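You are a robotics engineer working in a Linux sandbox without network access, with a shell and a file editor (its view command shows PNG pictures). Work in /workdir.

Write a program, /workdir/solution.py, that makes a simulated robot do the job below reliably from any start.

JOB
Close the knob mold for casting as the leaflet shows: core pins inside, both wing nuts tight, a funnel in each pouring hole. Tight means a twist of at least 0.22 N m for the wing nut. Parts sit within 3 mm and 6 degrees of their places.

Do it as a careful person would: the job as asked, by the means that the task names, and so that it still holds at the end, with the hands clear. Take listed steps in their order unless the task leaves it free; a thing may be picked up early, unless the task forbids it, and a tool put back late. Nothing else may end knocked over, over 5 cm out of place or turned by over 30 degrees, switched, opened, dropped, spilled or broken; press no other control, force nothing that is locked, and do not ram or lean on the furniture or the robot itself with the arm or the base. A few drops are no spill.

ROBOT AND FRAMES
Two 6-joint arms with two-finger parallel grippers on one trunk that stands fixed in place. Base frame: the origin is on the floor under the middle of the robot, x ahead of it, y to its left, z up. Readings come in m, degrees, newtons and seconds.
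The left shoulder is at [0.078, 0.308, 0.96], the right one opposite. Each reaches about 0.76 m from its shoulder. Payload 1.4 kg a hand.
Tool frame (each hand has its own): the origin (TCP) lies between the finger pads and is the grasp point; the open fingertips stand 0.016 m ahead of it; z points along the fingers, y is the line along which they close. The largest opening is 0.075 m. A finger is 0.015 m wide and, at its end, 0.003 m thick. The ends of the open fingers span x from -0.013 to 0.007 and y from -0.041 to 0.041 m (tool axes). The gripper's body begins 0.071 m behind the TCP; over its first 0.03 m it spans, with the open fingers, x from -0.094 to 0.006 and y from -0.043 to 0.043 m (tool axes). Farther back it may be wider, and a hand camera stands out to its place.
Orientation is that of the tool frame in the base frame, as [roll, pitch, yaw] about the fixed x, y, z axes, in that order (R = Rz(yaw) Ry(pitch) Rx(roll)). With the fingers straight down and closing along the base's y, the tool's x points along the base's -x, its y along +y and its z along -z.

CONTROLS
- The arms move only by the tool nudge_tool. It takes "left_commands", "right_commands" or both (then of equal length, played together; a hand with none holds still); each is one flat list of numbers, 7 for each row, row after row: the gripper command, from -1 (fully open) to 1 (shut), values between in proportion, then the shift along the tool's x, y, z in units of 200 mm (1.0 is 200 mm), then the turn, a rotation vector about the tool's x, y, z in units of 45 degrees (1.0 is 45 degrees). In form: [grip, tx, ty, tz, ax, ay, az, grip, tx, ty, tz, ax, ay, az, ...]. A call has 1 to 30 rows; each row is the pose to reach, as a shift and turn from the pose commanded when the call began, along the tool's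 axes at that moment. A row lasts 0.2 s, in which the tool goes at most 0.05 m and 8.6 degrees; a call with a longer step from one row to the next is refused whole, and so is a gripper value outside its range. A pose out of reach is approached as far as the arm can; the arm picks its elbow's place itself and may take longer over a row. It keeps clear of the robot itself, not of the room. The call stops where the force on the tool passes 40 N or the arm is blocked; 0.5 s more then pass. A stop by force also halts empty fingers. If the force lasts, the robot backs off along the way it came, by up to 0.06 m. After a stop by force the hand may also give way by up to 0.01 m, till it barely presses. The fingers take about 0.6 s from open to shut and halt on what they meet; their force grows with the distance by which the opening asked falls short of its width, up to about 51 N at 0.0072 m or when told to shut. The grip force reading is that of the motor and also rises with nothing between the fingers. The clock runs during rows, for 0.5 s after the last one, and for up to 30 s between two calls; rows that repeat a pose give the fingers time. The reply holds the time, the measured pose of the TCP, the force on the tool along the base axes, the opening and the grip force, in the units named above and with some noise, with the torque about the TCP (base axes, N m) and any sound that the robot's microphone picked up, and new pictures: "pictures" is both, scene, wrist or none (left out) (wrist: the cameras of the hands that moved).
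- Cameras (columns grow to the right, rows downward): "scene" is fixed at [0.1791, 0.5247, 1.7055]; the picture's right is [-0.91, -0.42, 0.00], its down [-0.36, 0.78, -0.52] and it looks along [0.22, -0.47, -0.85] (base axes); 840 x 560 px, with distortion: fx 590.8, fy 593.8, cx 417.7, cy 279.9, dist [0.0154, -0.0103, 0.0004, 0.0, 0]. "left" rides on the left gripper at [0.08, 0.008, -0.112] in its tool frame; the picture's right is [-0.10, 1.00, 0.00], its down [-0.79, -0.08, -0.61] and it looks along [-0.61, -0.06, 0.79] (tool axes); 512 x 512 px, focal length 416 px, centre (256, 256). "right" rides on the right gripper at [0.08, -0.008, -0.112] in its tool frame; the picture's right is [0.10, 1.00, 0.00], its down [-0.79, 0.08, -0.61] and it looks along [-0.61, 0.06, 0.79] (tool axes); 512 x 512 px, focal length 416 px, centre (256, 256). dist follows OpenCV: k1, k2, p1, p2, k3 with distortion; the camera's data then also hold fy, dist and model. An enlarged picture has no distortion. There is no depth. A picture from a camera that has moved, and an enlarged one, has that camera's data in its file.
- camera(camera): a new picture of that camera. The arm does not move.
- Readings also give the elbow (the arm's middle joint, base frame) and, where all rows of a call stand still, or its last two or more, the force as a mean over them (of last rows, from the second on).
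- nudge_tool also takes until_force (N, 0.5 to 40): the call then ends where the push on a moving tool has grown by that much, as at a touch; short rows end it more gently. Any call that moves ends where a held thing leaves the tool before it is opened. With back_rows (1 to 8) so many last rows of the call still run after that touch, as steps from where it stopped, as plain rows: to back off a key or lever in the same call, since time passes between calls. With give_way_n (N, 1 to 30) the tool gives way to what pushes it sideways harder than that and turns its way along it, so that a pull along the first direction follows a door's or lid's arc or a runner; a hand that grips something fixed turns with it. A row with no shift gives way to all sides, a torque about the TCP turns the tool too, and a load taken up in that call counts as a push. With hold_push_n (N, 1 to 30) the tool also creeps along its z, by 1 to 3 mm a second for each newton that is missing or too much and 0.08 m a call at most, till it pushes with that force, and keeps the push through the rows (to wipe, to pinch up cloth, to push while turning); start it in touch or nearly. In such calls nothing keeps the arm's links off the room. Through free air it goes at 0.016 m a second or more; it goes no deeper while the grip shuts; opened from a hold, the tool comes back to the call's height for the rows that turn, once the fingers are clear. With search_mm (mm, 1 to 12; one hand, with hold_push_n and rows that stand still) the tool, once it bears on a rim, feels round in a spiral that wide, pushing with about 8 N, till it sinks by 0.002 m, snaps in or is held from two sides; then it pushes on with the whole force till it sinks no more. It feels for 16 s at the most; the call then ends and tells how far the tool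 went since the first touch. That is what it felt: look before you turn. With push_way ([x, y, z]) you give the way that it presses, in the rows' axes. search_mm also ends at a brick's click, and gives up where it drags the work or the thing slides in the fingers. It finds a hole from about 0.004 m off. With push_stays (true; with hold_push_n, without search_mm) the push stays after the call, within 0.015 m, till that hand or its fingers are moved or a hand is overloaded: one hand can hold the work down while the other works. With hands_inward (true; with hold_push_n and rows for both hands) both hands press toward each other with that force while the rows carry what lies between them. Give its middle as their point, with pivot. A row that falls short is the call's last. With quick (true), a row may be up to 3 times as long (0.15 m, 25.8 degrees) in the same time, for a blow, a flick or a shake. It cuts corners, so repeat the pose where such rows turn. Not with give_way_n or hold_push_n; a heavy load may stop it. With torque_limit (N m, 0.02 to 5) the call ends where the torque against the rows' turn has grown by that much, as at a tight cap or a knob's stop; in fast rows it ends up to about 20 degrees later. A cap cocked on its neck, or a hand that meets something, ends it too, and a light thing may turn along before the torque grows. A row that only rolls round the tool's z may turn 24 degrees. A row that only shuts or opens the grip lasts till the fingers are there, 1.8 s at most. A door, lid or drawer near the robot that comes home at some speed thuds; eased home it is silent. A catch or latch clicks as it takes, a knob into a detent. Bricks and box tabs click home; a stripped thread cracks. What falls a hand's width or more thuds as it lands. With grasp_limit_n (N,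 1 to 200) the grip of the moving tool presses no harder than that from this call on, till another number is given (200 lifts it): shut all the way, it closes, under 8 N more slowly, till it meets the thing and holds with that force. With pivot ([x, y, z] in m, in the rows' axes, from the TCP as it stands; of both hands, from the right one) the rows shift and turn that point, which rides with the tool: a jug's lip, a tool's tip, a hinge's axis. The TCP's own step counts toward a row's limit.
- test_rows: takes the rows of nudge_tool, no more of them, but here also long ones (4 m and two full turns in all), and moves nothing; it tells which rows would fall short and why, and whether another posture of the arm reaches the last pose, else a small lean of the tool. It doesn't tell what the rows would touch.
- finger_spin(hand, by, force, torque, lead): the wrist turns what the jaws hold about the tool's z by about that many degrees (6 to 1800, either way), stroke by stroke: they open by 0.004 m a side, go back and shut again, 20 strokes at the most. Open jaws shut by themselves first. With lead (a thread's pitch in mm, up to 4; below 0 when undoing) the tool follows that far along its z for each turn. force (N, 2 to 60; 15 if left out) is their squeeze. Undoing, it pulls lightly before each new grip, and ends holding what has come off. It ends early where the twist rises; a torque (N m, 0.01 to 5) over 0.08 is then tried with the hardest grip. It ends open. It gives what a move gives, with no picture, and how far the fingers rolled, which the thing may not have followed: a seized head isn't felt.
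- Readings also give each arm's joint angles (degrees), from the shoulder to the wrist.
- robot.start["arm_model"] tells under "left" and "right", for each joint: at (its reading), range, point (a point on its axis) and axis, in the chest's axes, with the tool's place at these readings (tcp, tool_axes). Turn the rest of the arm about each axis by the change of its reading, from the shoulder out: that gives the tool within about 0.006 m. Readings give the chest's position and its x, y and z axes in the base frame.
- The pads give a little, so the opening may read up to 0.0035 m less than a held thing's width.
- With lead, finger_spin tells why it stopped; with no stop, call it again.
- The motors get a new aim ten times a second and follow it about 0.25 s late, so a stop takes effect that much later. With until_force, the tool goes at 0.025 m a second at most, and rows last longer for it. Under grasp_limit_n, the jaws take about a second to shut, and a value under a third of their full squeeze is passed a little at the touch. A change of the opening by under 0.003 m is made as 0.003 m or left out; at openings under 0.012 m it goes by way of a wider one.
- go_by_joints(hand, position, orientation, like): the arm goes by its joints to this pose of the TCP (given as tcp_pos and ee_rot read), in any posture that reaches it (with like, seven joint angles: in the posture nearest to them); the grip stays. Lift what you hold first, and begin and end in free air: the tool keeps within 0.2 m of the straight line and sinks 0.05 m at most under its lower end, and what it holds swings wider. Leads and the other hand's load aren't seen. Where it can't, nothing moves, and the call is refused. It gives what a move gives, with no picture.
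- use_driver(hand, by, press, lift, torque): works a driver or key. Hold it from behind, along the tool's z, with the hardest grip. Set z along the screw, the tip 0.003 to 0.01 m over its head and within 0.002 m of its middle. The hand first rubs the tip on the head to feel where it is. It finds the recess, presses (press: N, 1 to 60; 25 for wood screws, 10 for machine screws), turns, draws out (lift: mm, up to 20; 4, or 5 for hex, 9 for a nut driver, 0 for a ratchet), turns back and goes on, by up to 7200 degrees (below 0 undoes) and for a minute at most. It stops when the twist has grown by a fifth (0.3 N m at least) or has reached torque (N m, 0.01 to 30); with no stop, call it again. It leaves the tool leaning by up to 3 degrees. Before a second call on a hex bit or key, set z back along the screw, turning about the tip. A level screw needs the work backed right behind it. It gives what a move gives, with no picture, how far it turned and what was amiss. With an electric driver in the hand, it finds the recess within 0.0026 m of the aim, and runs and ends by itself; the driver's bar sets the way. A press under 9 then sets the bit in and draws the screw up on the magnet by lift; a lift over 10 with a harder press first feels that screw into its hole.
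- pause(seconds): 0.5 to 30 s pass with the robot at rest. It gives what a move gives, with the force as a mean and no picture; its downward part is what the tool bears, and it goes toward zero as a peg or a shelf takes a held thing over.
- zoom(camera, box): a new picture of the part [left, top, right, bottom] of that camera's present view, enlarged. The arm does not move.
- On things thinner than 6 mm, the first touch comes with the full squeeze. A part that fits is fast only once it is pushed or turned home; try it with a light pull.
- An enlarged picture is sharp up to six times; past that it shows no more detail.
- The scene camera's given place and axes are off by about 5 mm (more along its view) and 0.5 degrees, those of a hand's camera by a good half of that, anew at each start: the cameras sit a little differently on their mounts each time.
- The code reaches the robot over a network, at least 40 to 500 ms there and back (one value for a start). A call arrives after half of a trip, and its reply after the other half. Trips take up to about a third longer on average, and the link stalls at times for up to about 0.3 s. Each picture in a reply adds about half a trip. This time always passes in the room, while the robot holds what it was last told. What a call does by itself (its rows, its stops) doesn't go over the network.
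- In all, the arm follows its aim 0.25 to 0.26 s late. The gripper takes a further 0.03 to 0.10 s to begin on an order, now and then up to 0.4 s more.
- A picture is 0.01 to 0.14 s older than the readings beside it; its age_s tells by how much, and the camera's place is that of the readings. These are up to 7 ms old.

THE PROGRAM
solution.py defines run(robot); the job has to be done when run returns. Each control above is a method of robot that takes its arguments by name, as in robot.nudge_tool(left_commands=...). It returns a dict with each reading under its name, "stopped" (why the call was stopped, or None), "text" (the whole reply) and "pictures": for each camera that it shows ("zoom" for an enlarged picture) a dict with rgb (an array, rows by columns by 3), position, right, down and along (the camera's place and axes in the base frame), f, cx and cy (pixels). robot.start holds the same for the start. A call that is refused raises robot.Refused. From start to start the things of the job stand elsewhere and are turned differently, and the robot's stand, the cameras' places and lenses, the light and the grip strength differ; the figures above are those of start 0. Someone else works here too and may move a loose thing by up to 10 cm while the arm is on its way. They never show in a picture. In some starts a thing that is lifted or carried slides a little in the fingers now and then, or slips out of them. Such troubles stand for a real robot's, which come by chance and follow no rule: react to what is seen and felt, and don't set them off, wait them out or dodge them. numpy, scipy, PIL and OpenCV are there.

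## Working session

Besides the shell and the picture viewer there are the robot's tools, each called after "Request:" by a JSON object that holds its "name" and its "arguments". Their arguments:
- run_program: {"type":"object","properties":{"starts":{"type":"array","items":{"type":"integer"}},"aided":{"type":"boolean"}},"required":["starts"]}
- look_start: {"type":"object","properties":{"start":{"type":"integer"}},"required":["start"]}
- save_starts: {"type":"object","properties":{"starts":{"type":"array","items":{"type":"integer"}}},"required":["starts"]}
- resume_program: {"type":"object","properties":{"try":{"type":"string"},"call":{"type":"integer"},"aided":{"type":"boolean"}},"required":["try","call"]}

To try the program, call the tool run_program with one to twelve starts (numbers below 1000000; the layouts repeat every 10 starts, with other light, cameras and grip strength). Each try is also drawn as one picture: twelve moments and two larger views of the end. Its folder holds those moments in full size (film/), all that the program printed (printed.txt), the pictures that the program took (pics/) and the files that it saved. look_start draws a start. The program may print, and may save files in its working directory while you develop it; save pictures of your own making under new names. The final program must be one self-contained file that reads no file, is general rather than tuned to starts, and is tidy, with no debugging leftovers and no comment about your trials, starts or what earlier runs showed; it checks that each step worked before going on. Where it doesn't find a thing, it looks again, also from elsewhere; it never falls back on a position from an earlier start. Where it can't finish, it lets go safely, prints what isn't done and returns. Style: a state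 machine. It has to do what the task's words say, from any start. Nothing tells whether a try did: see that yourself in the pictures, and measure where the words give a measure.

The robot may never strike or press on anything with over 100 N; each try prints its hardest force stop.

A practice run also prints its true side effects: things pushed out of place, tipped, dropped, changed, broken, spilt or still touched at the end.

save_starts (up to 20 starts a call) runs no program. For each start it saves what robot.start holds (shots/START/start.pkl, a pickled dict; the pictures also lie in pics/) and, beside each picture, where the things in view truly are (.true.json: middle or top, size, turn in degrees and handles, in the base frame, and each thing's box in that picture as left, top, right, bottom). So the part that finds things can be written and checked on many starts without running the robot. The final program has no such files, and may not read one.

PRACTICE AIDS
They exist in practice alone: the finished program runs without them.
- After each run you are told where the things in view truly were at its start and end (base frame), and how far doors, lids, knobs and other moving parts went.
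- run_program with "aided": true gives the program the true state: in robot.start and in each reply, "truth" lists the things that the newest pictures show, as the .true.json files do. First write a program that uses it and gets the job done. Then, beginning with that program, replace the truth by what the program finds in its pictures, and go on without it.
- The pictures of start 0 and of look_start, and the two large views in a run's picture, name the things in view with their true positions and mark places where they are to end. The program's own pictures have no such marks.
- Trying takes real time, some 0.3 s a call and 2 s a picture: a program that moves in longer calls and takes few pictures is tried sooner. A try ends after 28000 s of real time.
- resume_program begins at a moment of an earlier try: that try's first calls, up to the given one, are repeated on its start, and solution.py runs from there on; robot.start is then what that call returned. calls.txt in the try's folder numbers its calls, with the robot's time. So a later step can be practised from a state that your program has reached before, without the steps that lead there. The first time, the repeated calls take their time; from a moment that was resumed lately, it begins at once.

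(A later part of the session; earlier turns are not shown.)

```bash
cd /workdir; cat src/a_geo.py src/b_shape.py src/c_parts.py src/d_view.py
```

```text
import time
from functools import lru_cache
from itertools import product

import cv2
import numpy as np
from scipy import ndimage
from scipy.spatial import ConvexHull
from scipy.spatial.transform import Rotation

MM = 1e-3
DEG = np.pi / 180
EX, EY, EZ = np.eye(3)


# ---------------------------------------------------------------- frames

def norm(v):
    return float(np.linalg.norm(v))


def unit(v):
    v = np.asarray(v, float)
    return v / np.maximum(np.linalg.norm(v, axis=-1, keepdims=True), 1e-12)


def rot(vector):
    return cv2.Rodrigues(np.asarray(vector, float))[0]


def rotvec(R):
    return Rotation.from_matrix(R).as_rotvec()


def frame(R=None, p=(0, 0, 0)):
    T = np.eye(4)
    if R is not None:
        T[:3, :3] = R
    T[:3, 3] = p
    return T


def shift(x=0.0, y=0.0, z=0.0):
    return frame(None, (x, y, z))


def turn(axis, angle):
    return frame(rot(np.asarray(axis, float) * angle))


def inv(T):
    return frame(T[:3, :3].T, -T[:3, :3].T @ T[:3, 3])


def apply(T, points):
    return np.asarray(points, float) @ T[:3, :3].T + T[:3, 3]


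def moved(T, step):
    """T shifted by step[:3] and turned about its own origin by step[3:], both in the outer axes."""
    return frame(rot(step[3:]) @ T[:3, :3], T[:3, 3] + step[:3])


def gap(A, B):
    """The step that takes B to A."""
    return np.r_[A[:3, 3] - B[:3, 3], rotvec(A[:3, :3] @ B[:3, :3].T)]


def raised(T, dz):
    return shift(z=dz) @ T


def heading(v):
    return float(np.arctan2(v[1], v[0]))


def wrap(angle, period=2 * np.pi):
    return (angle + period / 2) % period - period / 2


def tilt(T):
    return float(np.arccos(np.clip(T[2, 2], -1, 1)))


def aligning(a, b):
    """The smallest rotation that takes direction a to direction b."""
    axis = np.cross(a, b)
    return rot(unit(axis) * np.arctan2(norm(axis), np.dot(a, b)))


def levelled(T):
    return frame(aligning(T[:3, 2], EZ) @ T[:3, :3], T[:3, 3])


# ---------------------------------------------------------------- shapes

class Hull:
    """A convex solid, as its corners and its bounding planes."""

    def __init__(self, corners):
        hull = ConvexHull(corners)
        self.corners = np.asarray(corners, float)[hull.vertices]
        self.planes = np.unique(np.round(hull.equations, 7), axis=0)
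        self.centre = self.corners.mean(0)
        self.radius = float(np.linalg.norm(self.corners - self.centre, axis=1).max())

    def distance(self, points):
        """A lower bound of each point's distance from the solid; below zero inside it."""
        return (points @ self.planes[:, :3].T + self.planes[:, 3]).max(-1)

    def hides(self, eye, points, grow):
        """Whether the solid, grown by a margin, lies between the eye and each point."""
        start = self.planes[:, :3] @ eye + self.planes[:, 3] - grow
        slope = (points - eye) @ self.planes[:, :3].T
        slope = np.where(np.abs(slope) < 1e-12, 1e-12, slope)
        t = -start / slope
        enter = np.where(slope < 0, t, 0).max(1)
        leave = np.where(slope > 0, t, 1).min(1)
        return enter < np.minimum(leave, 1)


class Shape:
    """What a camera can see of a thing (edges, outlines of round bodies) and the solids it is made of.

    All building methods take millimetres."""

    def __init__(self, spacing=2.0):
        self.spacing = spacing
        self.edges = np.zeros((0, 13))    # point, tangent, normals of the two faces, weight
        self.cones = []
        self.hulls = []

    def _add(self, points, tangents, first, second, weight):
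        columns = np.broadcast_arrays(points * MM, unit(tangents), unit(first), unit(second))
        self.edges = np.vstack([self.edges, np.c_[np.hstack(columns), np.full(len(points), weight)]])

    def line(self, a, b, first, second, weight=1.0):
        a, b = np.array(a, float), np.array(b, float)
        count = max(2, int(norm(b - a) / self.spacing))
        along = (np.arange(count)[:, None] + 0.5) / count
        self._add(a + along * (b - a), b - a, first, second, weight)
        return self

    def ring(self, x, y, z, radius, first=(0, 1), second=(0, 1), weight=1.0):
        """A level circle; the normals of its two faces are given as (outward, upward)."""
        count = max(20, int(2 * np.pi * radius / min(self.spacing, 1.5)))
        a = np.arange(count) * 2 * np.pi / count
        out = np.c_[np.cos(a), np.sin(a), 0 * a]
        self._add((x, y, z) + radius * out, np.cross(EZ, out), first[0] * out + first[1] * EZ,
                  second[0] * out + second[1] * EZ, weight)
        return self

    def solid(self, corners):
        self.hulls.append(Hull(np.asarray(corners, float) * MM))
        return self

    def prism(self, outline, low, high, foot=0.5, weight=1.0):
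        """An upright prism over a convex, counter-clockwise outline."""
        outline = np.array(outline, float)
        sides = np.roll(outline, -1, 0) - outline
        normals = np.c_[sides[:, 1], -sides[:, 0], np.zeros(len(sides))]
        for i, (a, side) in enumerate(zip(outline, sides)):
            self.line((*a, high), (*(a + side), high), normals[i], EZ, weight)
            self.line((*a, low), (*a, high), normals[i], normals[i - 1], weight * 0.5)
            if foot:
                self.line((*a, low), (*(a + side), low), normals[i], -EZ, weight * foot)
        return self.solid([(*a, z) for a in outline for z in (low, high)])

    def box(self, length, width, low, high, x=0.0, y=0.0, foot=0.5, weight=1.0):
        signs = np.array([(-1, -1), (1, -1), (1, 1), (-1, 1)])
        return self.prism((x, y) + signs * (length / 2, width / 2), low, high, foot, weight)

    def lathe(self, profile, x=0.0, y=0.0, rings=None, weight=1.0):
        """A round body from its (radius, height) profile, bottom to top; rings weighs each circle."""
        profile = np.array(profile, float)
        steps = np.diff(profile, axis=0)
        normals = np.vstack([(0, -1), np.c_[steps[:, 1], -steps[:, 0]], (0, 1)])
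        a = np.arange(16) * np.pi / 8
        for i, (r, z) in enumerate(profile):
            if rings is None or rings[i]:
                self.ring(x, y, z, r, normals[i], normals[i + 1], weight * (1 if rings is None else rings[i]))
        for (r0, z0), (r1, z1) in zip(profile, profile[1:]):
            if z1 - z0 > 0.1:
                self.solid([(x + r * np.cos(t), y + r * np.sin(t), z) for t in a for r, z in ((r0, z0), (r1, z1))])
            if z1 - z0 > 2:
                count = max(2, int((z1 - z0) / min(self.spacing, 1.5)))
                self.cones.append((np.eye(4), np.array([x, y, r0, z0, r1, z1]) * MM, count, weight))
        return self

    def join(self, other, T):
        """Take in another shape that stands at T."""
        e = other.edges
        turned = [e[:, i:i + 3] @ T[:3, :3].T for i in (3, 6, 9)]
        self.edges = np.vstack([self.edges, np.c_[apply(T, e[:, :3]), np.hstack(turned), e[:, 12]]])
        self.cones += [(T @ F, *rest) for F, *rest in other.cones]
        self.hulls += [Hull(apply(T, hull.corners)) for hull in other.hulls]
        return self

    def squeezed(self, factor):
        """A copy that is narrower along y."""
        other = Shape()
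        other.edges = self.edges * np.r_[1, factor, np.ones(11)]
        other.cones = [(F, size * (1, factor, 1, 1, 1, 1), *rest) for F, size, *rest in self.cones]
        other.hulls = [Hull(hull.corners * (1, factor, 1)) for hull in self.hulls]
        return other

    def corners(self):
        return np.vstack([hull.corners for hull in self.hulls])

    def hides(self, eye, points, grow):
        hidden = np.zeros(len(points), bool)
        rays = unit(points - eye)
        for hull in self.hulls:
            off = np.linalg.norm(np.cross(rays, hull.centre - eye), axis=1)
            near = (off < hull.radius + 2 * abs(grow)) & ~hidden
            if near.any():
                hidden[near] = hull.hides(eye, points[near], grow)
        return hidden

    def contour(self, eye):
        """Points, tangents and weights of all the lines seen from a place in the shape's frame."""
        e = self.edges
        to_eye = unit(eye - e[:, :3])
        first, second = (e[:, 6:9] * to_eye).sum(1), (e[:, 9:12] * to_eye).sum(1)
        seen = np.maximum(first, second) > 0.08
        points, tangents, weights = [e[seen, :3]], [e[seen, 3:6]], [e[seen, 12]]
        for F, (x, y, r0, z0, r1, z1), count, weight in self.cones:
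            local = apply(inv(F), eye) - (x, y, 0)
            reach = r0 + (r1 - r0) * (local[2] - z0) / (z1 - z0)
            if abs(reach) >= norm(local[:2]):
                continue
            along = (np.arange(count)[:, None] + 0.5) / count
            for sign in (1, -1):
                angle = heading(local) + sign * np.arccos(reach / norm(local[:2]))
                out = np.array([np.cos(angle), np.sin(angle), 0])
                a, b = apply(F, [(x, y, z0) + r0 * out, (x, y, z1) + r1 * out])
                points.append(a + along * (b - a))
                tangents.append(np.tile(unit(b - a), (count, 1)))
                weights.append(np.full(count, weight))
        points, tangents, weights = np.vstack(points), np.vstack(tangents), np.concatenate(weights)
        seen = ~self.hides(eye, points + 0.3 * MM * unit(eye - points), -0.15 * MM)
        return points[seen], tangents[seen], weights[seen]


# ---------------------------------------------------------------- the parts (millimetres; origin under the middle)

TABLE_Z, MAT_Z = 0.740, 0.751
BASE_TOP, POCKET_FLOOR, STUD_TOP, STUD_X = 19.2, 15.0, 88.2, 82.0
PINK_TOP, TEAL_TOP, PLATE_TOP, CAVITY_X = 23.6, 27.9, 10.0, 24.0


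def stud_shape():
    return Shape(0.7).lathe([(3.8, STUD_TOP - 11), (3.8, STUD_TOP - 1), (2.95, STUD_TOP)], rings=(0, 0.5, 1))


def base_shape():
    shape = Shape(3).box(210, 89.8, 3.5, BASE_TOP, foot=0.15)
    rim = [(-56, -29), (56, -29), (56, 29), (-56, 29)]
    for a, b in zip(rim, rim[1:] + rim[:1]):
        shape.line((*a, BASE_TOP), (*b, BASE_TOP), EZ, EZ)
    for x in (-STUD_X, STUD_X):
        shape.lathe([(3.8, BASE_TOP + 6.5), (3.8, STUD_TOP - 1), (2.95, STUD_TOP)], x, rings=(0, 0, 1))
        shape.solid([(x + 7.5 * np.cos(a), 7.5 * np.sin(a), z) for a in np.arange(8) * np.pi / 4
                     for z in (BASE_TOP, BASE_TOP + 6.5)])
    return shape


def pink_shape():
    shape = Shape(2).box(109.9, 55.8, 0, PINK_TOP)
    for x in (-1, 1):
        shape.ring(x * CAVITY_X, 0, PINK_TOP, 12.1)
        for y in (-1, 1):
            shape.lathe([(4.6, PINK_TOP), (2.5, PINK_TOP + 5.3)], 46 * x, 19 * y, weight=0.5)
    return shape


def teal_shape():
    shape = Shape(2).box(109.9, 55.8, 0, TEAL_TOP)
    return shape.ring(-CAVITY_X, 0, TEAL_TOP, 5.75).ring(CAVITY_X, 0, TEAL_TOP, 5.75)


def plate_shape():
    shape = Shape(3).box(200, 50, 0, PLATE_TOP)
    for x in (-1, 1):
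        shape.ring(x * CAVITY_X, 0, PLATE_TOP, 5.8).ring(x * STUD_X, 0, PLATE_TOP, 4.9)
    return shape


def pin_shape():
    profile = [(3.2, 0), (4, 0.8), (4, 10.4), (6, 10.4), (6, 28.4), (4.55, 30)]
    return Shape(0.8).lathe(profile, rings=(0.7, 0, 0, 1, 0.6, 0.6))


def funnel_shape():
    profile = [(4.2, 0), (4.95, 0.8), (4.95, 17), (7.85, 17), (17, 33), (17, 45)]
    return Shape(1.2).lathe(profile, rings=(0.7, 0, 0, 0.7, 0.1, 1)).ring(0, 0, 45, 15.3)


def nut_shape():
    shape = Shape(1).lathe([(8.3, 0), (8.3, 10.5)]).ring(0, 0, 10.5, 4.2).ring(0, 0, 0, 4.2, (0, -1), (0, -1))
    outline = [(6.2, 10.5), (7.8, 2.1), (12, 3.3), (21, 12.2), (22, 19.3), (18.2, 23), (11.3, 21.2)]
    wing = Shape(1).prism(outline, -1.8, 1.8, foot=1)
    for angle in (0, np.pi):
        shape.join(wing, turn(EZ, angle) @ turn(EX, np.pi / 2))
    return shape


def board_shape():
    """The work board with its two racks and the plate's rests; the origin is the middle of its mat."""
    shape = Shape(5).solid([(x, y, z) for x in (-160, 160) for y in (-330, 330) for z in (-11, 0)])
    mat = [(-156, -325), (156, -325), (156, 325), (-156, 325)]
    for a, b in zip(mat, mat[1:] + mat[:1]):
        shape.line((*a, 0), (*b, 0), EZ, EZ)
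    shape.spacing = 3
    shape.box(110, 35, 0, 18.5, -65, -270).ring(-30, -270, 18.5, 5.8).ring(-100, -270, 18.5, 5.8)
    shape.box(110, 28, 0, 10.5, -75, 160).ring(-40, 160, 10.5, 4.8).ring(-110, 160, 10.5, 4.8)
    return shape.box(70, 10, 0, 10, 100, -135, foot=0).box(70, 10, 0, 10, 100, -245, foot=0)


def leaflet_shape():
    """The leaflet on its prop; the origin is the middle of its lower edge, and it leans back along x."""
    shape = Shape(6).solid([(x, y, z) for x, z in ((0, 0), (193, 0), (134, 265)) for y in (-210, 210)])
    sheet = [(0, -210, 0), (0, 210, 0), (134, 210, 265), (134, -210, 265)]
    for a, b in zip(sheet, sheet[1:] + sheet[:1]):
        shape.line(a, b, (-2, 0, 1), (-2, 0, 1))
    return shape


# ---------------------------------------------------------------- the gripper (millimetres, tool frame)

def finger_lines(opening):
    """The fingers' outlines as the hand's own camera sees them."""
    shape = Shape(1.5)
    inner = np.array([(5.5, 0, 14.5), (-5.6, 0, 14), (-18.7, 0.3, 0.5), (-51.1, 2.4, -36.5)])
    outer = np.array([(5.5, 2.9, 14.5), (8.2, 6.2, -15.7), (9.1, 17.3, -43.5)])
    for side in (-1, 1):
        near, far = ((line + (0, opening / MM / 2, 0)) * (1, side, 1) for line in (inner, outer))
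        for a, b in zip(near, near[1:]):
            shape.line(a, b, -side * EY, -side * EY)
        for a, b in zip(far, far[1:]):
            shape.line(a, b, EX, EX)
        shape.line(near[0], far[0], EX, EX, 3)
    return shape


FINGER_CUTS = [(16, -6, 6, 3), (0, -19, 7, 4.6), (-16, -33, 8.2, 6.3), (-44, -58, 9, 17.5), (-66, -94, 9, 25)]


def gripper_solids(opening):
    """The fingers, from their cuts (z, least x, most x, thickness), and the gripper's body."""
    shape = Shape()
    half = opening / MM / 2
    for side in (-1, 1):
        for cuts in zip(FINGER_CUTS, FINGER_CUTS[1:]):
            shape.solid([(x, side * (half + y), z) for z, *ends, thick in cuts for x in ends for y in (0, thick)])
    wide = max(48, half + 25)
    return shape.solid([(x, y, z) for x in (-94, 8) for y in (-wide, wide) for z in (-64, -100)])


@lru_cache(maxsize=64)
def gripper_points(opening):
    """Points on the skin of the fingers, the gripper, its camera and the wrist."""
    half = opening / MM / 2
    points = []
    depths, least, most, thick = np.array(FINGER_CUTS[::-1], float).T
    for z in (15, 10, 4, -3, -10, -18, -26, -34, -42, -50, -58, -66):
        a, b, t = (np.interp(z, depths, column) for column in (least, most, thick))
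        points += [(x, side * (half + y), z) for x in np.linspace(a, b, int((b - a) / 8) + 2)
                   for y in (0, t) for side in (-1, 1)]
    for xs, ys, zs in (((-94, 8), (-50, 50), (-66, -102)), ((-78, -10), (-34, 34), (-102, -215)),
                       ((8, 66), (-12, 12), (-106, -145)), ((66, 98), (-22, 22), (-98, -132))):
        grid = np.stack(np.meshgrid(*(np.linspace(a, b, int(abs(b - a) / 11) + 2) for a, b in (xs, ys, zs))), -1)
        skin = np.ones(grid.shape[:3], bool)
        skin[1:-1, 1:-1, 1:] = False
        points += list(grid[skin])
    return np.array(points) * MM


# ---------------------------------------------------------------- pictures and edge fitting

class View:
    """One picture, the pose of its camera, and the things known to stand in the way."""

    def __init__(self, picture, pose=None):
        self.rgb = np.ascontiguousarray(picture['rgb'][..., :3])
        self.f = np.array([picture['f'], picture.get('fy', picture['f'])], float)
        self.centre = np.array([picture['cx'], picture['cy']], float) - 0.5
        if picture.get('dist') is not None:
            K = np.array([[self.f[0], 0, self.centre[0]], [0, self.f[1], self.centre[1]], [0, 0, 1]])
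            self.rgb = cv2.undistort(self.rgb, K, np.array(picture['dist'], float))
        if pose is None:
            U, _, V = np.linalg.svd(np.array([picture['right'], picture['down'], picture['along']], float).T)
            pose = frame(U @ V, picture['position'])
        self.pose = pose
        self.size = np.array(self.rgb.shape[1::-1])
        self.screens = []
        self._smooth = {}

    def smooth(self, sigma):
        if sigma not in self._smooth:
            self._smooth[sigma] = cv2.GaussianBlur(self.rgb.astype(np.float32), (0, 0), sigma)
        return self._smooth[sigma]

    def local(self, points):
        return (np.asarray(points, float) - self.pose[:3, 3]) @ self.pose[:3, :3]

    def project(self, points):
        c = self.local(points)
        return c[..., :2] / np.maximum(c[..., 2:], 1e-3) * self.f + self.centre

    def ray(self, pixels):
        flat = (np.asarray(pixels, float) - self.centre) / self.f
        return np.concatenate([flat, np.ones_like(flat[..., :1])], -1) @ self.pose[:3, :3].T

    def on_level(self, pixels, z):
        ray = self.ray(pixels)
        return self.pose[:3, 3] + ray * (z - self.pose[2, 3]) / np.minimum(ray[..., 2:], -1e-3)

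    def scale(self, point):
        """Pixels to the metre at a point."""
        return self.f[0] / max(self.local(point)[2], 0.02)

    def shows(self, points, own=None, border=3):
        """Which points lie in the picture with no known thing (but their own) in front of them."""
        pixels = self.project(points)
        seen = ((pixels > border) & (pixels < self.size - 1 - border)).all(1) & (self.local(points)[:, 2] > 0.02)
        for name, shape, T, grow in self.screens:
            if name != own and seen.any():
                back = inv(T)
                seen[seen] = ~shape.hides(apply(back, self.pose[:3, 3]), apply(back, points[seen]), grow)
        return seen

    def visible(self, shape, T, own=None):
        points, tangents, weights = shape.contour(apply(inv(T), self.pose[:3, 3]))
        seen = self.shows(apply(T, points), own)
        return points[seen], tangents[seen], weights[seen]

    def normals(self, points, tangents):
        """The pixels of points on lines, and the lines' normals in the picture."""
        pixels = self.project(points)
        along = unit(self.project(points + 0.1 * MM * tangents) - pixels)
        return pixels, np.stack([-along[..., 1], along[..., 0]], -1)

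    def sample(self, pixels, sigma):
        pixels = pixels.astype(np.float32)
        return cv2.remap(self.smooth(sigma), pixels[..., 0], pixels[..., 1], cv2.INTER_LINEAR,
                         borderMode=cv2.BORDER_REPLICATE)

    def steps(self, pixels, normals, reach):
        """How sharply the colour changes at each pixel's distance along the normals."""
        offsets = np.arange(-reach - 1, reach + 2, dtype=float)
        across = np.c_[normals[:, 1], -normals[:, 0]]
        line = pixels[:, None] + offsets[None, :, None] * normals[:, None]
        colour = sum(self.sample(line + side * across[:, None], 0.8) for side in (-1.5, 0, 1.5)) / 3
        change = (colour[:, 2:] - colour[:, :-2]) / 2
        level = colour[:, 1:-1].mean(-1)
        return np.linalg.norm(change, axis=-1) * np.sqrt(128 / (level + 20))

    def edges_near(self, pixels, normals, reach):
        """For each pixel, the distance along its normal to the likeliest edge, and that edge's strength."""
        span = int(np.ceil(reach)) + 1
        strength = self.steps(pixels, normals, span)
        left, middle, right = strength[:, :-2], strength[:, 1:-1], strength[:, 2:]
        offsets = np.arange(-span + 1, span)
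        merit = np.where((middle >= left) & (middle > right), middle / (middle + 2 * EDGE_STEP), 0)
        best = (merit * np.exp(-0.5 * (offsets / (0.8 * reach)) ** 2)).argmax(1)
        rows = np.arange(len(pixels))
        a, b, c = left[rows, best], middle[rows, best], right[rows, best]
        found = merit[rows, best] > 0
        fine = np.where(found, 0.5 * (a - c) / np.minimum(a - 2 * b + c, -1e-6), 0)
        return offsets[best] + fine, np.where(found, b, 0)


EDGE_STEP = 4.0     # a colour step per pixel that counts as a fair edge


def edge_terms(view, shape, T, reach, own=None):
    """Misses (pixels) of the shape's lines at T, their slopes against a step of T, weights and strengths."""
    points, tangents, weights = view.visible(shape, T, own)
    if len(points) < 4:
        return np.zeros(0), np.zeros((0, 6)), np.zeros(0), np.zeros(0)
    world = apply(T, points)
    pixels, normals = view.normals(world, tangents @ T[:3, :3].T)
    miss, strength = view.edges_near(pixels, normals, reach)
    c = view.local(world)
    scaled = normals * view.f
    slope = np.c_[scaled / c[:, 2:], -(scaled * c[:, :2]).sum(1) / c[:, 2] ** 2] @ view.pose[:3, :3].T
    return miss, np.c_[slope, np.cross(world - T[:3, 3], slope)], weights, strength


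def trust(miss, strength, reach):
    return strength ** 2 / (strength ** 2 + EDGE_STEP ** 2) / (1 + (miss / max(0.3 * reach, 0.6)) ** 2) ** 2


def spread(position, angle, axes=None):
    """A prior on a pose, from standard deviations in mm and degrees along the given axes."""
    sigma = np.r_[np.broadcast_to(position, 3) * MM, np.broadcast_to(angle, 3) * DEG]
    B = np.kron(np.eye(2), np.eye(3) if axes is None else axes)
    return B @ np.diag(sigma ** -2.0) @ B.T


class Fit:
    """A pose fitted to edges, the share of its lines that were found, and how many points of them are in view."""

    def __init__(self, pose, support, count):
        self.pose, self.support, self.count = pose, support, count


def best_of(fits):
    return max(fits, key=lambda fit: fit.support * fit.count / (fit.count + 10), default=Fit(np.eye(4), 0.0, 0))


def fit_pose(views, shape, start, prior, reach=3 * MM, own=None, expected=None):
    """Move a shape from its start until its lines lie on the pictures' edges."""
    T = start
    expected = start if expected is None else expected
    for stage in (1, 1, 0.7, 0.5, 0.35, 0.25, 0.15, 0, 0):
        rows = []
        for view in views:
            pixels = float(np.clip(stage * reach * view.scale(T[:3, 3]), 2.5, 60))
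            miss, slope, weights, strength = edge_terms(view, shape, T, pixels, own)
            rows.append((miss, slope, weights, strength, np.full(len(miss), pixels)))
        miss, slope, weights, strength, pixels = (np.concatenate(column) for column in zip(*rows))
        if len(miss) < 8:
            return Fit(T, 0.0, len(miss))
        step = np.zeros(6)
        noise = np.maximum(0.3 * pixels, 1.0)
        for _ in range(3):
            left = (miss - slope @ step) / np.maximum(0.3 * pixels, 0.6)
            w = weights * strength ** 2 / (strength ** 2 + EDGE_STEP ** 2) / (1 + left ** 2) ** 2 / noise ** 2
            information = slope.T @ (slope * w[:, None])
            step = np.linalg.solve(information + prior, slope.T @ (w * miss) + prior @ gap(expected, T))
        T = moved(T, step)
    found = (np.abs(miss - slope @ step) < 1.3) & (strength > 0.6 * EDGE_STEP)
    return Fit(T, float(weights[found].sum() / weights.sum()), len(miss))


def edge_maps(view, cell):
    """Edge strength (0 to 1) for eight directions, at one value per cell of pixels."""
    small = cv2.resize(view.smooth(0.8), None, fx=1 / cell, fy=1 / cell, interpolation=cv2.INTER_AREA)
    gain = np.sqrt(128 / (small.mean(-1) + 20)) / 8
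    gx, gy = cv2.Sobel(small, -1, 1, 0), cv2.Sobel(small, -1, 0, 1)
    maps = []
    for angle in np.arange(8) * np.pi / 8:
        across, along = (np.linalg.norm(gx * np.cos(a) + gy * np.sin(a), axis=-1) * gain
                         for a in (angle, angle + np.pi / 2))
        strength = np.maximum(across - along, 0)
        maps.append(cv2.GaussianBlur(strength / (strength + 2 * EDGE_STEP), (0, 0), 0.6))
    return np.array(maps, np.float32)


def search_pose(view, shape, poses, radius, own=None, level=True, keep=1, cell=None):
    """The best of some poses, each slid about by up to a radius (on a level, or across the view)."""
    scale = view.scale(poses[0][:3, 3])
    cell = cell or int(np.clip(round(radius * scale / 18), 2, 6))
    span = int(np.clip(radius * scale / cell, 1, 40))
    maps = np.pad(edge_maps(view, cell), ((0, 0), (span, span), (span, span)), constant_values=0.1)
    windows = np.lib.stride_tricks.sliding_window_view(maps, (2 * span + 1,) * 2, axis=(1, 2))
    dv, du = np.mgrid[-span:span + 1, -span:span + 1]
    favour = 1 - 0.1 * (du ** 2 + dv ** 2) / span ** 2
    results = []
    for T in poses:
        points, tangents, weights = shape.contour(apply(inv(T), view.pose[:3, 3]))
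        every = len(points) // 250 + 1
        world, tangents, weights = apply(T, points[::every]), tangents[::every], weights[::every]
        seen = view.shows(world, own)
        if seen.sum() < 12:
            continue
        full = 0.7 * weights[seen].sum() + 0.3 * weights.sum() + 5
        world, weights = world[seen], weights[seen]
        pixels, normals = view.normals(world, tangents[seen] @ T[:3, :3].T)
        u, v = np.minimum((pixels + 0.5) // cell, np.array(windows.shape[2:0:-1]) - 1).astype(int).T
        way = np.round(np.arctan2(normals[:, 1], normals[:, 0]) * 8 / np.pi).astype(int) % 8
        score = np.tensordot(weights, windows[way, v, u], 1) / full * favour
        best = np.unravel_index(score.argmax(), score.shape)
        middle = world.mean(0)
        pixel = view.project(middle) + cell * np.array([du[best], dv[best]])
        if level:
            there = view.on_level(pixel, middle[2])
        else:
            there = view.pose[:3, 3] + unit(view.ray(pixel)) * norm(middle - view.pose[:3, 3])
        results.append((float(score[best]), shift(*(there - middle)) @ T))
    return sorted(results, key=lambda result: -result[0])[:keep]
```

```bash
cd /workdir; cat src/e_kinds.py src/f_kin.py src/g_arm.py src/h_room.py src/i_plan.py
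```

```text
# ---------------------------------------------------------------- how each kind of part is held and how it rests

class Grasp:
    """The tool's pose in a part's frame, the part's width there, and how far to open for it."""

    def __init__(self, pose, width, opening, cost=0.0, final=True):
        self.pose, self.width, self.opening, self.cost, self.final = pose, width, opening, cost, final


class Kind:
    """A kind of part: its shape, the turns that leave it unchanged, its grasps and its ways of resting."""

    def __init__(self, name, shape, twins):
        self.name, self.shape = name, shape
        self.twins = np.array([turn(EZ, 2 * np.pi * i / twins) for i in range(twins)])
        self.round = twins > 2
        self.corners = shape.corners()
        self.middle = (self.corners.min(0) + self.corners.max(0)) / 2
        self.small = np.ptp(self.corners, axis=0).max() < 0.06
        self.grasps, self.rests, self.seats, self.entry = [], [], [], 0.0

    def _offer(self, grasp):
        points = apply(grasp.pose, gripper_points(grasp.opening))
        if min(hull.distance(points).min() for hull in self.shape.hulls) > 2 * MM:
            self.grasps.append(grasp)

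    def pinched(self, closing, height, width, depths, pitches, final=70):
        """Add grasps that close along an axis at a height, with the fingertips so deep past that point.

        Those pitched by more than final degrees only serve to move the part elsewhere."""
        down = frame(np.column_stack([np.cross(closing, -EZ), closing, -EZ]), (0, 0, height * MM))
        for depth, pitch, (spare, cost) in product(depths, pitches, ((14, 0), (7, 3))):
            pose = down @ turn(EY, -pitch * DEG) @ shift(z=(depth - 14.5) * MM)
            self._offer(Grasp(pose, width * MM, (width + spare) * MM, cost + 0.25 * (max(depths) - depth),
                              abs(pitch) <= final))
        return self

    def clasped(self, width, floors, offset):
        """Add grasps across a block, with the lowest fingertip at a floor; rolled ones reach farther."""
        tips = np.array([(x, y, 15) for x in (-6, 6) for y in (-40, 40)]) * MM
        for (rank, floor), pitch, roll, x in product(enumerate(floors), range(-30, 56, 10), (0, -7, 7, -14, 14, -21, 21),
                                                     (0, -offset, offset)):
            pose = turn(EY, np.pi - pitch * DEG) @ turn(EX, roll * DEG) @ shift(z=-7 * MM)
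            pose = shift(x * MM, 0, (floor - min(0.35 * abs(roll), 4.5)) * MM - apply(pose, tips)[:, 2].min()) @ pose
            self._offer(Grasp(pose, width * MM, 0.075, 1.5 * rank + abs(roll) / 5 + 1.5 * (x != 0)))
        return self

    def grounded(self, angle):
        """The pose of the part, turned about its x axis, with its lowest point on the origin's level."""
        T = turn(EX, angle * DEG)
        middle = apply(T, self.middle)
        return shift(-middle[0], -middle[1], -apply(T, self.corners)[:, 2].min()) @ T

    def rests_at(self, angle, put=None):
        """Add a way of resting, and the slants at which the part may be let go to end that way."""
        self.rests.append((self.grounded(angle), [self.grounded(a) for a in put or (angle,)]))
        return self

    def goes_to(self, offsets, height, entry):
        """Note the part's places on the base, and how far above them it meets what guides it."""
        self.seats, self.entry = [shift(x * MM, 0, height * MM) for x in offsets], entry * MM
        return self


PINK = Kind('pink mold half', pink_shape(), 2).clasped(56, [7], 25).rests_at(0)
TEAL = Kind('teal mold half', teal_shape(), 2).clasped(56, [6], 25).rests_at(0)
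PLATE = Kind('clamp plate', plate_shape(), 2).clasped(50, [-4, 1], 40).rests_at(0)
PIN = Kind('core pin', pin_shape(), 24).pinched(EY, 22, 12, [7, 1], range(-120, 121, 5)).rests_at(90)
FUNNEL = Kind('funnel', funnel_shape(), 24).pinched(EY, 39, 34, [10], range(-120, 121, 5)).rests_at(70)
NUT = Kind('wing nut', nut_shape(), 2).pinched(EY, 6, 16.6, [4], range(-30, 41, 5))
NUT.pinched(EX, 17.5, 44, [5, 2], range(-130, 131, 10), final=-1).rests_at(90).rests_at(0, (0, 20, -20))
PINK.goes_to([0], POCKET_FLOOR, 4.2)
PIN.goes_to([-CAVITY_X, CAVITY_X], 22.8, 10.4)
TEAL.goes_to([0], 38.7, 5.4)
PLATE.goes_to([0], 66.7, STUD_TOP - 66.7)
NUT.goes_to([-STUD_X, STUD_X], 84.0, STUD_TOP - 84.0)
FUNNEL.goes_to([-CAVITY_X, CAVITY_X], 59.8, 17.0)
PARTS = [PINK, PIN, TEAL, PLATE, NUT, FUNNEL]      # in the leaflet's order
BASE = Kind('clamp base', base_shape(), 2)
BOARD = Kind('board', board_shape(), 1)
LEAFLET = Kind('leaflet', leaflet_shape(), 1)


# ---------------------------------------------------------------- arm kinematics

class Chain:
    """The six joints of one arm, in radians and in the base frame."""

    USED = [0, 1, 3, 4, 5, 6]

    def __init__(self, start, hand):
        model = start['arm_model'][hand]
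        chest = frame(np.array(start['chest axes'], float).T, start['chest position'])
        self.at = np.array(model['at'])[self.USED] * DEG
        self.range = np.array(model['range'])[self.USED] * DEG
        self.points = apply(chest, np.array(model['point'])[self.USED])
        self.axes = unit(np.array(model['axis'])[self.USED] @ chest[:3, :3].T)
        U, _, V = np.linalg.svd(np.array(model['tool_axes'], float).T)
        self.tool = chest @ frame(U @ V, model['tcp'])
        foot, shoulder, elbow, wrist = self.points[:4]
        self.foot = np.array([foot[0], foot[1], shoulder[2]])
        self.lead = norm((shoulder - foot)[:2])
        self.upper, self.fore = norm(elbow - shoulder), norm(wrist - elbow)
        cross = self.points[4] + self.axes[4] * np.dot(self.points[5] - self.points[4], self.axes[4])
        self.neck = norm(cross - wrist)
        self.cross = apply(inv(self.tool), cross)
        self.signs = np.array([np.sign(self.axes[0][2]), 1, 1, 1, 0, -np.sign(self.axes[5] @ self.tool[:3, 2])])
        self.signs[4] = np.sign(self.axes[4] @ np.cross(self.tool[:3, 2], self.axes[3]))
        self.zero = np.zeros(6)
        self.zero = wrap(self.at - self.solve(self.tool))

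    def links(self, q):
        """The tool's pose, and a point on and the direction of each joint's axis."""
        T = np.eye(4)
        points, axes = np.zeros((6, 3)), np.zeros((6, 3))
        for i in range(6):
            points[i], axes[i] = apply(T, self.points[i]), T[:3, :3] @ self.axes[i]
            R = rot(self.axes[i] * (q[i] - self.at[i]))
            T = T @ frame(R, self.points[i] - R @ self.points[i])
        return T @ self.tool, points, axes

    def pose(self, q):
        return self.links(q)[0]

    def solve(self, T):
        """Joint angles (elbow up) for tool poses; toward a pose out of reach the arm is all but straight."""
        x, z = T[..., :3, 0], T[..., :3, 2]
        cross = T[..., :3, :3] @ self.cross + T[..., :3, 3] - self.foot
        bearing = np.arctan2(cross[..., 1], cross[..., 0])
        out = np.stack([np.cos(bearing), np.sin(bearing), 0 * bearing], -1)
        side = np.cross(EZ, out)
        lean = np.arcsin(np.clip((z * side).sum(-1), -1, 1))
        dip = np.arctan2((z * out).sum(-1), z[..., 2]) % (2 * np.pi)
        r = (cross * out).sum(-1) - self.neck * np.sin(dip) - self.lead
        h = cross[..., 2] - self.neck * np.cos(dip)
        fold = (r * r + h * h - self.upper ** 2 - self.fore ** 2) / (2 * self.upper * self.fore)
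        bend = np.arccos(np.clip(fold, -1, np.cos(8 * DEG)))
        lift = np.arctan2(r, h) - np.arctan2(self.fore * np.sin(bend), self.upper + self.fore * np.cos(bend))
        back = unit(np.cross(side, z))
        roll = np.arctan2((np.cross(x, back) * z).sum(-1), (x * back).sum(-1))
        return np.stack([bearing, lift, bend, dip - lift - bend, lean, roll], -1) * self.signs + self.zero

    def room(self, q):
        """How far (radians) the tightest joint is from its limit; a straight elbow counts as a limit."""
        room = np.minimum(q - self.range[:, 0], self.range[:, 1] - q).min(-1)
        return np.minimum(room, 0.5 * (q[..., 2] - self.zero[2] - 14 * DEG))

    def clearance(self, q, T):
        """How far the hand's camera, heel and tips stay from the middle line of the arm's own foot and upper arm."""
        bearing, lift = np.moveaxis(((q - self.zero) * self.signs)[..., :2], -1, 0)
        upper = np.stack([np.sin(lift) * np.cos(bearing), np.sin(lift) * np.sin(bearing), np.cos(lift)], -1)
        gaps = []
        for point in ((0.08, 0, -0.112), (-0.08, 0, -0.085), (0, 0, 0)):
            p = T[..., :3, :3] @ point + T[..., :3, 3] - self.foot
            for way, length in ((upper, self.upper), (-EZ, 0.1)):
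                along = np.clip((p * way).sum(-1, keepdims=True), 0, length)
                gaps.append(np.linalg.norm(p - along * way, axis=-1))
        return np.min(gaps, axis=0)

    def jacobian(self, q):
        T, points, axes = self.links(q)
        return np.vstack([np.cross(axes, T[:3, 3] - points).T, axes.T])


# ---------------------------------------------------------------- one arm

class Setback(Exception):
    """A step did not work out."""


class Arm:
    """An arm and its camera. Poses are true ones; joint angles are as the motors read them."""

    MOUNTS = {'left': ((-28.45, -31.38, 91.8), (80.3, 7.9, -111.6)),
              'right': ((-30.56, -27.78, 81.12), (80.3, -7.9, -111.0))}
    SWING = np.array([1.3, 2.0, 1.8, 1.8, 1.8, 1.8]) * DEG       # enough to take up a joint's friction and play
    STIFFNESS = np.array([80, 80, 80, 10, 10, 10])               # N m to the radian

    def __init__(self, robot, hand):
        self.robot, self.hand = robot, hand
        self.chain = Chain(robot.start, hand)
        self.reply = robot.start
        self.errors = np.zeros(12)      # joint offsets, shift of the foot, turn of the tool
        self.mount = frame(rot(np.array(self.MOUNTS[hand][0]) * DEG), np.array(self.MOUNTS[hand][1]) * MM)
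        self.aim = self.read()          # the joints as last commanded
        self.friction = np.array([0.25, 0.7, 0.55, 0.42, 0.42, 0.42]) * DEG     # how far a motor trails its aim
        self.droop, self.droop_gain = np.zeros(6), np.full(6, 0.5)              # and how far it is off besides
        self.grip = -1.0
        self.load = None                # the thing in the fingers, and its pose in the tool's frame

    # -- readings

    def value(self, name):
        return np.array(self.reply[f'{self.hand}_{name}'], float)

    def read(self):
        R = Rotation.from_euler('xyz', self.value('ee_rot'), degrees=True).as_matrix()
        return self.chain.solve(frame(R, self.value('tcp_pos')))

    def opening(self):
        return float(self.value('opening'))

    def pose(self, q=None):
        q, e = self.read() if q is None else q, self.errors
        return shift(*e[6:9]) @ self.chain.pose(q + e[:6]) @ frame(rot(e[9:]))

    def joints(self, T):
        e = self.errors
        return self.chain.solve(shift(*-e[6:9]) @ T @ frame(rot(-e[9:]))) - e[:6]

    def room(self, T):
        """How far (radians) the arm is from a joint's limit, or from meeting itself, at each pose."""
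        q = self.joints(T)
        limits = np.minimum(self.chain.room(q), self.chain.room(q + self.errors[:6]))
        return np.minimum(limits, (self.chain.clearance(q, T) - 0.085) / 0.15)

    # -- pictures

    def picture(self, points=None, least=96):
        """A picture from the hand, enlarged to the given points; the hand itself is noted as being in the way."""
        T = self.pose()
        camera = T @ self.mount
        box = None
        if points is not None:
            whole = View(self.robot.start['pictures'][self.hand], camera)
            pixels = np.clip(whole.project(points), 0, 511)
            side = float(np.clip(np.ptp(pixels, axis=0).max(), least, 512))
            corner = np.clip((pixels.min(0) + pixels.max(0) - side) / 2, 0, 512 - side)
            box = [int(v) for v in (*corner, *(corner + side))] if side < 440 else None
        if box:
            view = View(self.robot.zoom(camera=self.hand, box=box)['pictures']['zoom'], camera)
        else:
            view = View(self.robot.camera(camera=self.hand)['pictures'][self.hand], camera)
        view.screens.append((self, gripper_solids(self.opening()), T, 1.0 * MM))
        return view

    # -- motion

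    def follow(self, motor, aim):
        """Where the motors come to stand for an aim."""
        return np.clip(motor, aim - self.droop - self.friction, aim - self.droop + self.friction)

    def send(self, steps, **options):
        """One call, with a row for each step (a pose in the frame of the tool as last commanded)."""
        rows = [(self.grip, *(step[:3, 3] / 0.2), *(rotvec(step[:3, :3]) / (45 * DEG))) for step in steps]
        self.reply = self.robot.nudge_tool(**{f'{self.hand}_commands': np.ravel(rows).tolist()}, **options)
        if self.load and 'left the tool' in (self.reply['stopped'] or ''):
            self.lost_track()
            raise Setback(f'the {self.load[0].kind.name} slipped out of the fingers')
        return self.reply['stopped']

    def play(self, aims, free=True, **options):
        """Run through aims for the joints, one to a row. Returns why the run was stopped, if it was."""
        rows, last = [], self.aim
        pace = 3 if options.get('quick') else 1
        for q in aims:
            way = gap(self.chain.pose(q), self.chain.pose(last)) / pace
            count = int(max(1, np.ceil(norm(way[:3]) / 0.045), np.ceil(norm(way[3:]) / (8 * DEG))))
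            rows += [last + (q - last) * (i + 1) / count for i in range(count)]
            last = q
        motor, side = self.read(), np.zeros(6)
        for first in range(0, len(rows), 30):
            back = inv(self.chain.pose(self.aim))
            stopped = self.send([back @ self.chain.pose(q) for q in rows[first:first + 30]], **options)
            if stopped or 'out of reach' in self.reply['text']:
                self.lost_track()
                return stopped or 'out of reach'
            for self.aim in rows[first:first + 30]:
                before, motor = motor, self.follow(motor, self.aim)
                side = np.where(motor != before, np.sign(motor - before), side)
        if free:
            miss = np.abs(side) * (motor - self.read())
            self.droop += self.droop_gain * miss
            self.friction = np.clip(self.friction + 0.12 * side * miss * (self.droop_gain < 0.3), 0.1 * DEG, 1.5 * DEG)
            self.droop_gain = np.where(side != 0, np.maximum(0.55 * self.droop_gain, 0.2), self.droop_gain)
        return None

    def lost_track(self):
        self.aim = self.read()
        self.droop_gain = np.full(6, 0.9)

    def feel(self):
        """Bear down and feel round for a hole; then tell the arm to stand where that has left it."""
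        self.send([np.eye(4)], hold_push_n=9, search_mm=3, push_way=self.way(-EZ))
        self.reply = self.robot.go_by_joints(hand=self.hand, position=self.value('tcp_pos').tolist(),
                                             orientation=self.value('ee_rot').tolist(),
                                             like=self.value('joint angles').tolist())
        self.lost_track()

    def lead(self, path):
        """The aims that take the joints along a path, in spite of their friction."""
        motor, aim, aims = self.read(), self.aim, []
        for q in path:
            aim = np.where(np.abs(q - motor) > 0.04 * DEG, q + self.droop + np.sign(q - motor) * self.friction, aim)
            motor = self.follow(motor, aim)
            aims.append(aim)
        return aims

    def sides(self, T):
        """The way that each joint turns on the way down to a pose; idle ones turn so as to undo each other."""
        q = self.joints(T)
        down, jacobian = q - self.joints(raised(T, 0.02)), self.chain.jacobian(q)
        sides = np.where(down < 0, -1.0, 1.0)
        sides[[0, 4, 5]] = 1, -np.sign(jacobian[:3, 0] @ jacobian[:3, 4]), 1
        return sides

    def stroke(self, T, sides, height=20 * MM, **options):
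        """Swing up and come down to a pose, with each joint coming from its side: this repeats closely."""
        q, over = self.joints(T), self.joints(raised(T, height))
        path = [over - sides * self.SWING] * 2 + [over - sides * self.SWING / 2, over, (over + q) / 2, q]
        rise = self.lead([over, over]) if self.pose()[2, 3] < T[2, 3] + height / 2 else []
        return self.play(rise + [p + self.droop + sides * self.friction for p in path], **options)

    def bear(self, T, force):
        """Go to a pose and push down there with a force."""
        q = self.joints(T)
        return self.play([self.lead([q])[0] - force * self.chain.jacobian(q)[2] / self.STIFFNESS], free=False)

    def way(self, direction):
        """The direction in the rows' axes that takes the tool along a true direction."""
        T = self.pose()
        there = self.chain.pose(self.joints(shift(*(5 * MM * np.asarray(direction))) @ T))
        return unit(apply(inv(self.chain.pose(self.joints(T))), there[:3, 3])).tolist()

    def line(self, a, b, step=25 * MM):
        """Joint angles along the straight line between two poses, without the first."""
        way = gap(b, a)
        count = int(max(1, np.ceil(norm(way[:3]) / step), np.ceil(norm(way[3:]) / (5 * DEG))))
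        return list(self.joints(np.array([moved(a, way * (i + 1) / count) for i in range(count)])))

    def glide(self, T, step=25 * MM, **options):
        return self.play(self.lead(self.line(self.pose(), T, step)), **options)

    def reach(self, T, within=1.0 * MM, tries=3):
        """Glide to a pose in free air, and again while it is missed."""
        for _ in range(tries):
            if self.glide(T, 12 * MM):
                return False
            if norm(gap(self.pose(), T)[:3]) < within:
                return True
        return False

    def set_opening(self, opening, **options):
        self.grip = float(np.clip(1 - 2 * opening / 0.075, -1, 1))
        return self.play([self.aim], free=False, **options)


def calibrate(arms, sightings, landmark):
    """Fit the arms' errors and a level landmark's place to sightings (arm, joints, pose in the camera's frame).

    Returns the landmark's pose and how badly each sighting fits."""
    doubt = np.r_[np.tile(np.r_[np.full(6, 2 * DEG), 5 * MM, 5 * MM, 12 * MM, np.full(3, 0.7 * DEG)], len(arms)), 1, 1, 1]

    def misses(x):
        for arm, errors in zip(arms, x[:-3].reshape(-1, 12)):
            arm.errors = errors
        place = moved(landmark, np.r_[x[-3:-1], 0, 0, 0, x[-1]])
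        return np.array([gap(arm.pose(q) @ arm.mount @ seen, place) for arm, q, seen in sightings]) \
            / np.repeat([1.5 * MM, 0.35 * DEG], 3)

    x = np.r_[np.concatenate([arm.errors for arm in arms]), 0, 0, 0]
    for tolerance in (1e4, 1e4, 4, 4, 4):
        miss = misses(x)
        slope = np.stack([(misses(x + 1e-5 * e) - miss) / 1e-5 for e in np.eye(len(x))], -1)
        weight = (1 + (miss ** 2).mean(1) / tolerance) ** -0.5
        A, b = (slope * weight[:, None, None]).reshape(-1, len(x)), (miss * weight[:, None]).ravel()
        x = x - np.linalg.solve(A.T @ A + np.diag(doubt ** -2.0), A.T @ b + x / doubt ** 2)
    return moved(landmark, np.r_[x[-3:-1], 0, 0, 0, x[-1]]), np.sqrt((misses(x) ** 2).mean(1))


# ---------------------------------------------------------------- what stands on the table

class Thing:
    def __init__(self, kind, pose):
        self.kind, self.pose, self.shape = kind, pose, kind.shape
        self.seat = None        # its pose on the base, once it is put in

    def middle(self):
        return apply(self.pose, self.kind.middle)

    def corners(self, margin=0.0):
        """The corners of a box around the thing."""
        low, high = self.kind.corners.min(0) - margin, self.kind.corners.max(0) + margin
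        return apply(self.pose, list(product(*zip(low, high))))


class Relief:
    """How high things stand over each spot of the table."""

    CELL, ORIGIN, SIZE = 2 * MM, np.array([-0.1, -0.9]), (560, 920)

    def __init__(self, things, board):
        self.board = board
        self.height = np.full(self.SIZE, TABLE_Z, np.float32)
        self.spots = np.stack(np.mgrid[:self.SIZE[0], :self.SIZE[1]], -1) * self.CELL + self.ORIGIN
        across = np.abs((self.spots - board[:2, 3]) @ board[:2, 1])
        self.height[across > 0.365] = TABLE_Z + 0.1         # whatever stands beside the board
        self.height[across > 0.64] = 2.0                    # the table may end at a wall
        self.height[self.spots[..., 0] < 0.15] = 0.9        # the robot's own stand
        for thing in things:
            for hull in thing.kind.shape.hulls:
                self._raise(hull, thing.pose)
        self.grown = [cv2.dilate(self.height, cv2.getStructuringElement(cv2.MORPH_ELLIPSE, (size, size)))
                      for size in (3, 7, 15)]

    def floor(self, height):
        """Take every spot to be filled up to a height."""
        self.grown = [np.maximum(grown, np.float32(height)) for grown in self.grown]

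    def _cells(self, points):
        return tuple(np.clip((points[..., k] - float(self.ORIGIN[k])) / self.CELL + 0.5, 0, self.SIZE[k] - 1)
                     .astype(np.int32) for k in range(2))

    def _raise(self, hull, T):
        i, j = self._cells(apply(T, hull.corners))
        window = np.s_[i.min():i.max() + 1, j.min():j.max() + 1]
        normals = hull.planes[:, :3] @ T[:3, :3].T
        up = np.where(np.abs(normals[:, 2]) < 1e-6, 1e-6, normals[:, 2])
        bound = (normals @ T[:3, 3] - hull.planes[:, 3] + 0.3 * MM - self.spots[window] @ normals[:, :2].T) / up
        top, bottom = bound[..., up > 0].min(-1), bound[..., up < 0].max(-1)
        self.height[window] = np.where(top >= bottom, np.maximum(self.height[window], top), self.height[window])

    def at(self, points, level=0):
        return self.grown[level][self._cells(np.asarray(points))]

    def lift(self, thing):
        """How far a thing has to be raised to rest on the relief, as far as an error of measurement can explain."""
        corners = apply(thing.pose, thing.kind.corners)
        gaps = corners[:, 2] - self.height[self._cells(corners)]
        gaps = gaps[gaps > -7 * MM]
        return float(np.clip(-gaps.min(), -6 * MM, 7 * MM)) if len(gaps) else 0.0

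    def gaps(self, poses, points, margins=0.0):
        """For each pose, the least height of its points over the relief, grown by 2, 6 and 14 mm."""
        gaps = np.zeros((len(poses), 3))
        points = np.c_[points, np.ones(len(points))].astype(np.float32)
        for first in range(0, len(poses), 200):
            world = points @ np.asarray(poses[first:first + 200], np.float32)[:, :3].transpose(0, 2, 1)
            i, j = self._cells(world)
            cells, bottom = i * self.SIZE[1] + j, world[..., 2] - np.float32(margins)
            for level, grown in enumerate(self.grown):
                gaps[first:first + 200, level] = (bottom - grown.take(cells)).min(1)
        return gaps

    def crowding(self, poses, opening):
        """A cost for each pose of the hand, infinite where it would touch something."""
        points = gripper_points(opening)
        far = np.linalg.norm(points - (0, 0, 0.015), axis=1) - opening / 2
        margins = 0.04 * np.maximum(far, 0)
        gaps = np.zeros((len(poses), 3))
        for some in (np.s_[::23], np.s_[::1]):
            free = gaps[:, 0] >= 0
            gaps[free] = self.gaps(poses[free], points[some], margins[some])
        return np.where(gaps[:, 0] < 0, np.inf, 3.0 * (gaps[:, 1] < 0) + 0.7 * (gaps[:, 2] < 0))


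# ---------------------------------------------------------------- choosing arm, grasp and way

def strain(arm, poses):
    """A cost for working at each pose of the tool, infinite where the arm can't."""
    room = np.minimum(arm.room(poses), arm.room(raised(poses, 25 * MM)) + 2 * DEG) / DEG
    lean = np.arccos(np.clip(-poses[..., 2, 2], -1, 1)) / DEG
    return np.where((room < 3) | (lean > 66), np.inf, np.maximum(14 - room, 0) ** 2 / 40 + (lean / 35) ** 2)


class Station:
    """A place where a part is taken up or let go: for each arm and grasp, the best pose of the tool and its cost."""

    def __init__(self, arms, relief, grasps, poses, costs=0.0, slack=0.0):
        tools = np.asarray(poses)[:, None] @ np.array([grasp.pose for grasp in grasps])
        level = np.abs(tools[..., 2, 1]) < np.sin(30 * DEG)
        table = np.array([np.where(level, strain(arm, tools), np.inf) for arm in arms]) + np.reshape(costs, (-1, 1))
        openings = np.array([grasp.opening for grasp in grasps])
        for opening in set(openings):
            asked = np.isfinite(table).any(0) & (openings == opening)
            table[:, asked] += relief.crowding(raised(tools[asked], slack), opening)
        self.costs, best = table.min(1), table.argmin(1)
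        self.tools, self.parts = tools[best, np.arange(len(grasps))], np.asarray(poses)[best]


class Leg:
    """One carry: the arm, its grasp, and the part's pose at the end, which is either its seat or a stop on the mat."""

    def __init__(self, arm, grasp, end, final, cost):
        self.arm, self.grasp, self.end, self.final, self.cost = arm, grasp, end, final, cost


def flattest(kind, T):
    """The pose of a lying part that is free to roll, rolled so that the axis it is pinched along is level."""
    if not (kind.round or kind is NUT) or not 25 * DEG < tilt(T) < 155 * DEG:
        return T
    side, axis = unit(np.cross(EZ, T[:3, 2])), T[:3, 2]
    pinched = frame(np.column_stack([np.cross(side, axis), side, axis]), T[:3, 3])
    return pinched @ turn(EZ, np.pi / 2) if kind is NUT else pinched


def equals(kind, T):
    """All the poses that a part at T could be said to have."""
    T = flattest(kind, T)
    return T @ (kind.twins[::12] if kind.round and 25 * DEG < tilt(T) < 155 * DEG else kind.twins)


def free_spots(relief, kind, arms):
    """Places on the mat with room for the part: (pose of the spot, its cost), a few turns at each of a few places."""
    x, y, yaw = (a.ravel() for a in np.meshgrid(np.arange(-0.14, 0.14, 0.015), np.arange(-0.3, 0.31, 0.015),
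                                                np.arange(12) * np.pi / 6))
    half = np.ptp(apply(kind.rests[0][0], kind.corners), axis=0)[:2] / 2
    footprint = np.array([(u, v, 0) for u in np.linspace(-1, 1, 13) * half[0] for v in np.linspace(-1, 1, 5) * half[1]])
    spots = np.tile(np.eye(4), (len(x), 1, 1))
    spots[:, :3, :3], spots[:, 0, 3], spots[:, 1, 3] = Rotation.from_euler('z', yaw).as_matrix(), x, y
    on_mat = (np.abs(footprint @ spots[:, :2, :3].transpose(0, 2, 1) + spots[:, None, :2, 3]) < (0.15, 0.32)).all((1, 2))
    spots, yaw = relief.board @ spots[on_mat], yaw[on_mat]
    gaps = relief.gaps(spots, footprint)
    clutter = cv2.GaussianBlur(np.clip(relief.height - MAT_Z, 0, 0.05), (0, 0), 18)[relief._cells(spots[:, :3, 3])]
    chosen = []
    for arm in arms:
        reach = np.linalg.norm(spots[:, :2, 3] - arm.chain.foot[:2], axis=1)
        cost = np.where(gaps[:, 1] < -MM, np.inf, 300 * clutter + (gaps[:, 2] < -MM) + ((reach - 0.39) / 0.08) ** 2)
        for angle in set(yaw):
            left = np.where(yaw == angle, cost, np.inf)
            for _ in range(3):
                best = left.argmin()
                if np.isfinite(left[best]):
                    chosen.append((spots[best], min(0.3 * left[best], 3.0)))
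                left[np.linalg.norm(spots[:, :2, 3] - spots[best, :2, 3], axis=1) < 0.09] = np.inf
    return chosen


def plan_carry(arms, relief, kind, grasps, outset, goal):
    """The first leg of the cheapest way to a station, by way of the mat where need be.

    outset is the cost of beginning with each arm and grasp."""
    extra = np.array([grasp.cost for grasp in grasps])
    ending = goal.costs + np.where([grasp.final for grasp in grasps], 0, np.inf)
    options = [(ending, goal, True)]
    if (outset + extra + ending).min() > 9:
        stops = []
        for spot, spot_cost in free_spots(relief, kind, arms):
            for rest, puts in kind.rests:
                take = Station(arms, relief, grasps, equals(kind, spot @ rest))
                poses = [T for put in puts for T in equals(kind, spot @ put)]
                put = take if len(puts) == 1 else Station(arms, relief, grasps, poses, [2 * tilt(T) for T in poses])
                stops.append((take, put, spot_cost + 6))
        onward = ending
        for _ in range(3):
            options[1:] = [(put.costs + cost + (take.costs + extra + onward).min(), put, False)
                           for take, put, cost in stops]
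            onward = np.min([costs for costs, _, _ in options], axis=0)
    costs, station, final = min(options, key=lambda option: (outset + extra + option[0]).min())
    total = outset + extra + costs
    best = np.unravel_index(total.argmin(), total.shape)
    if not np.isfinite(total[best]):
        return None
    return Leg(arms[best[0]], grasps[best[1]], station.parts[best], final, float(total[best]))
```

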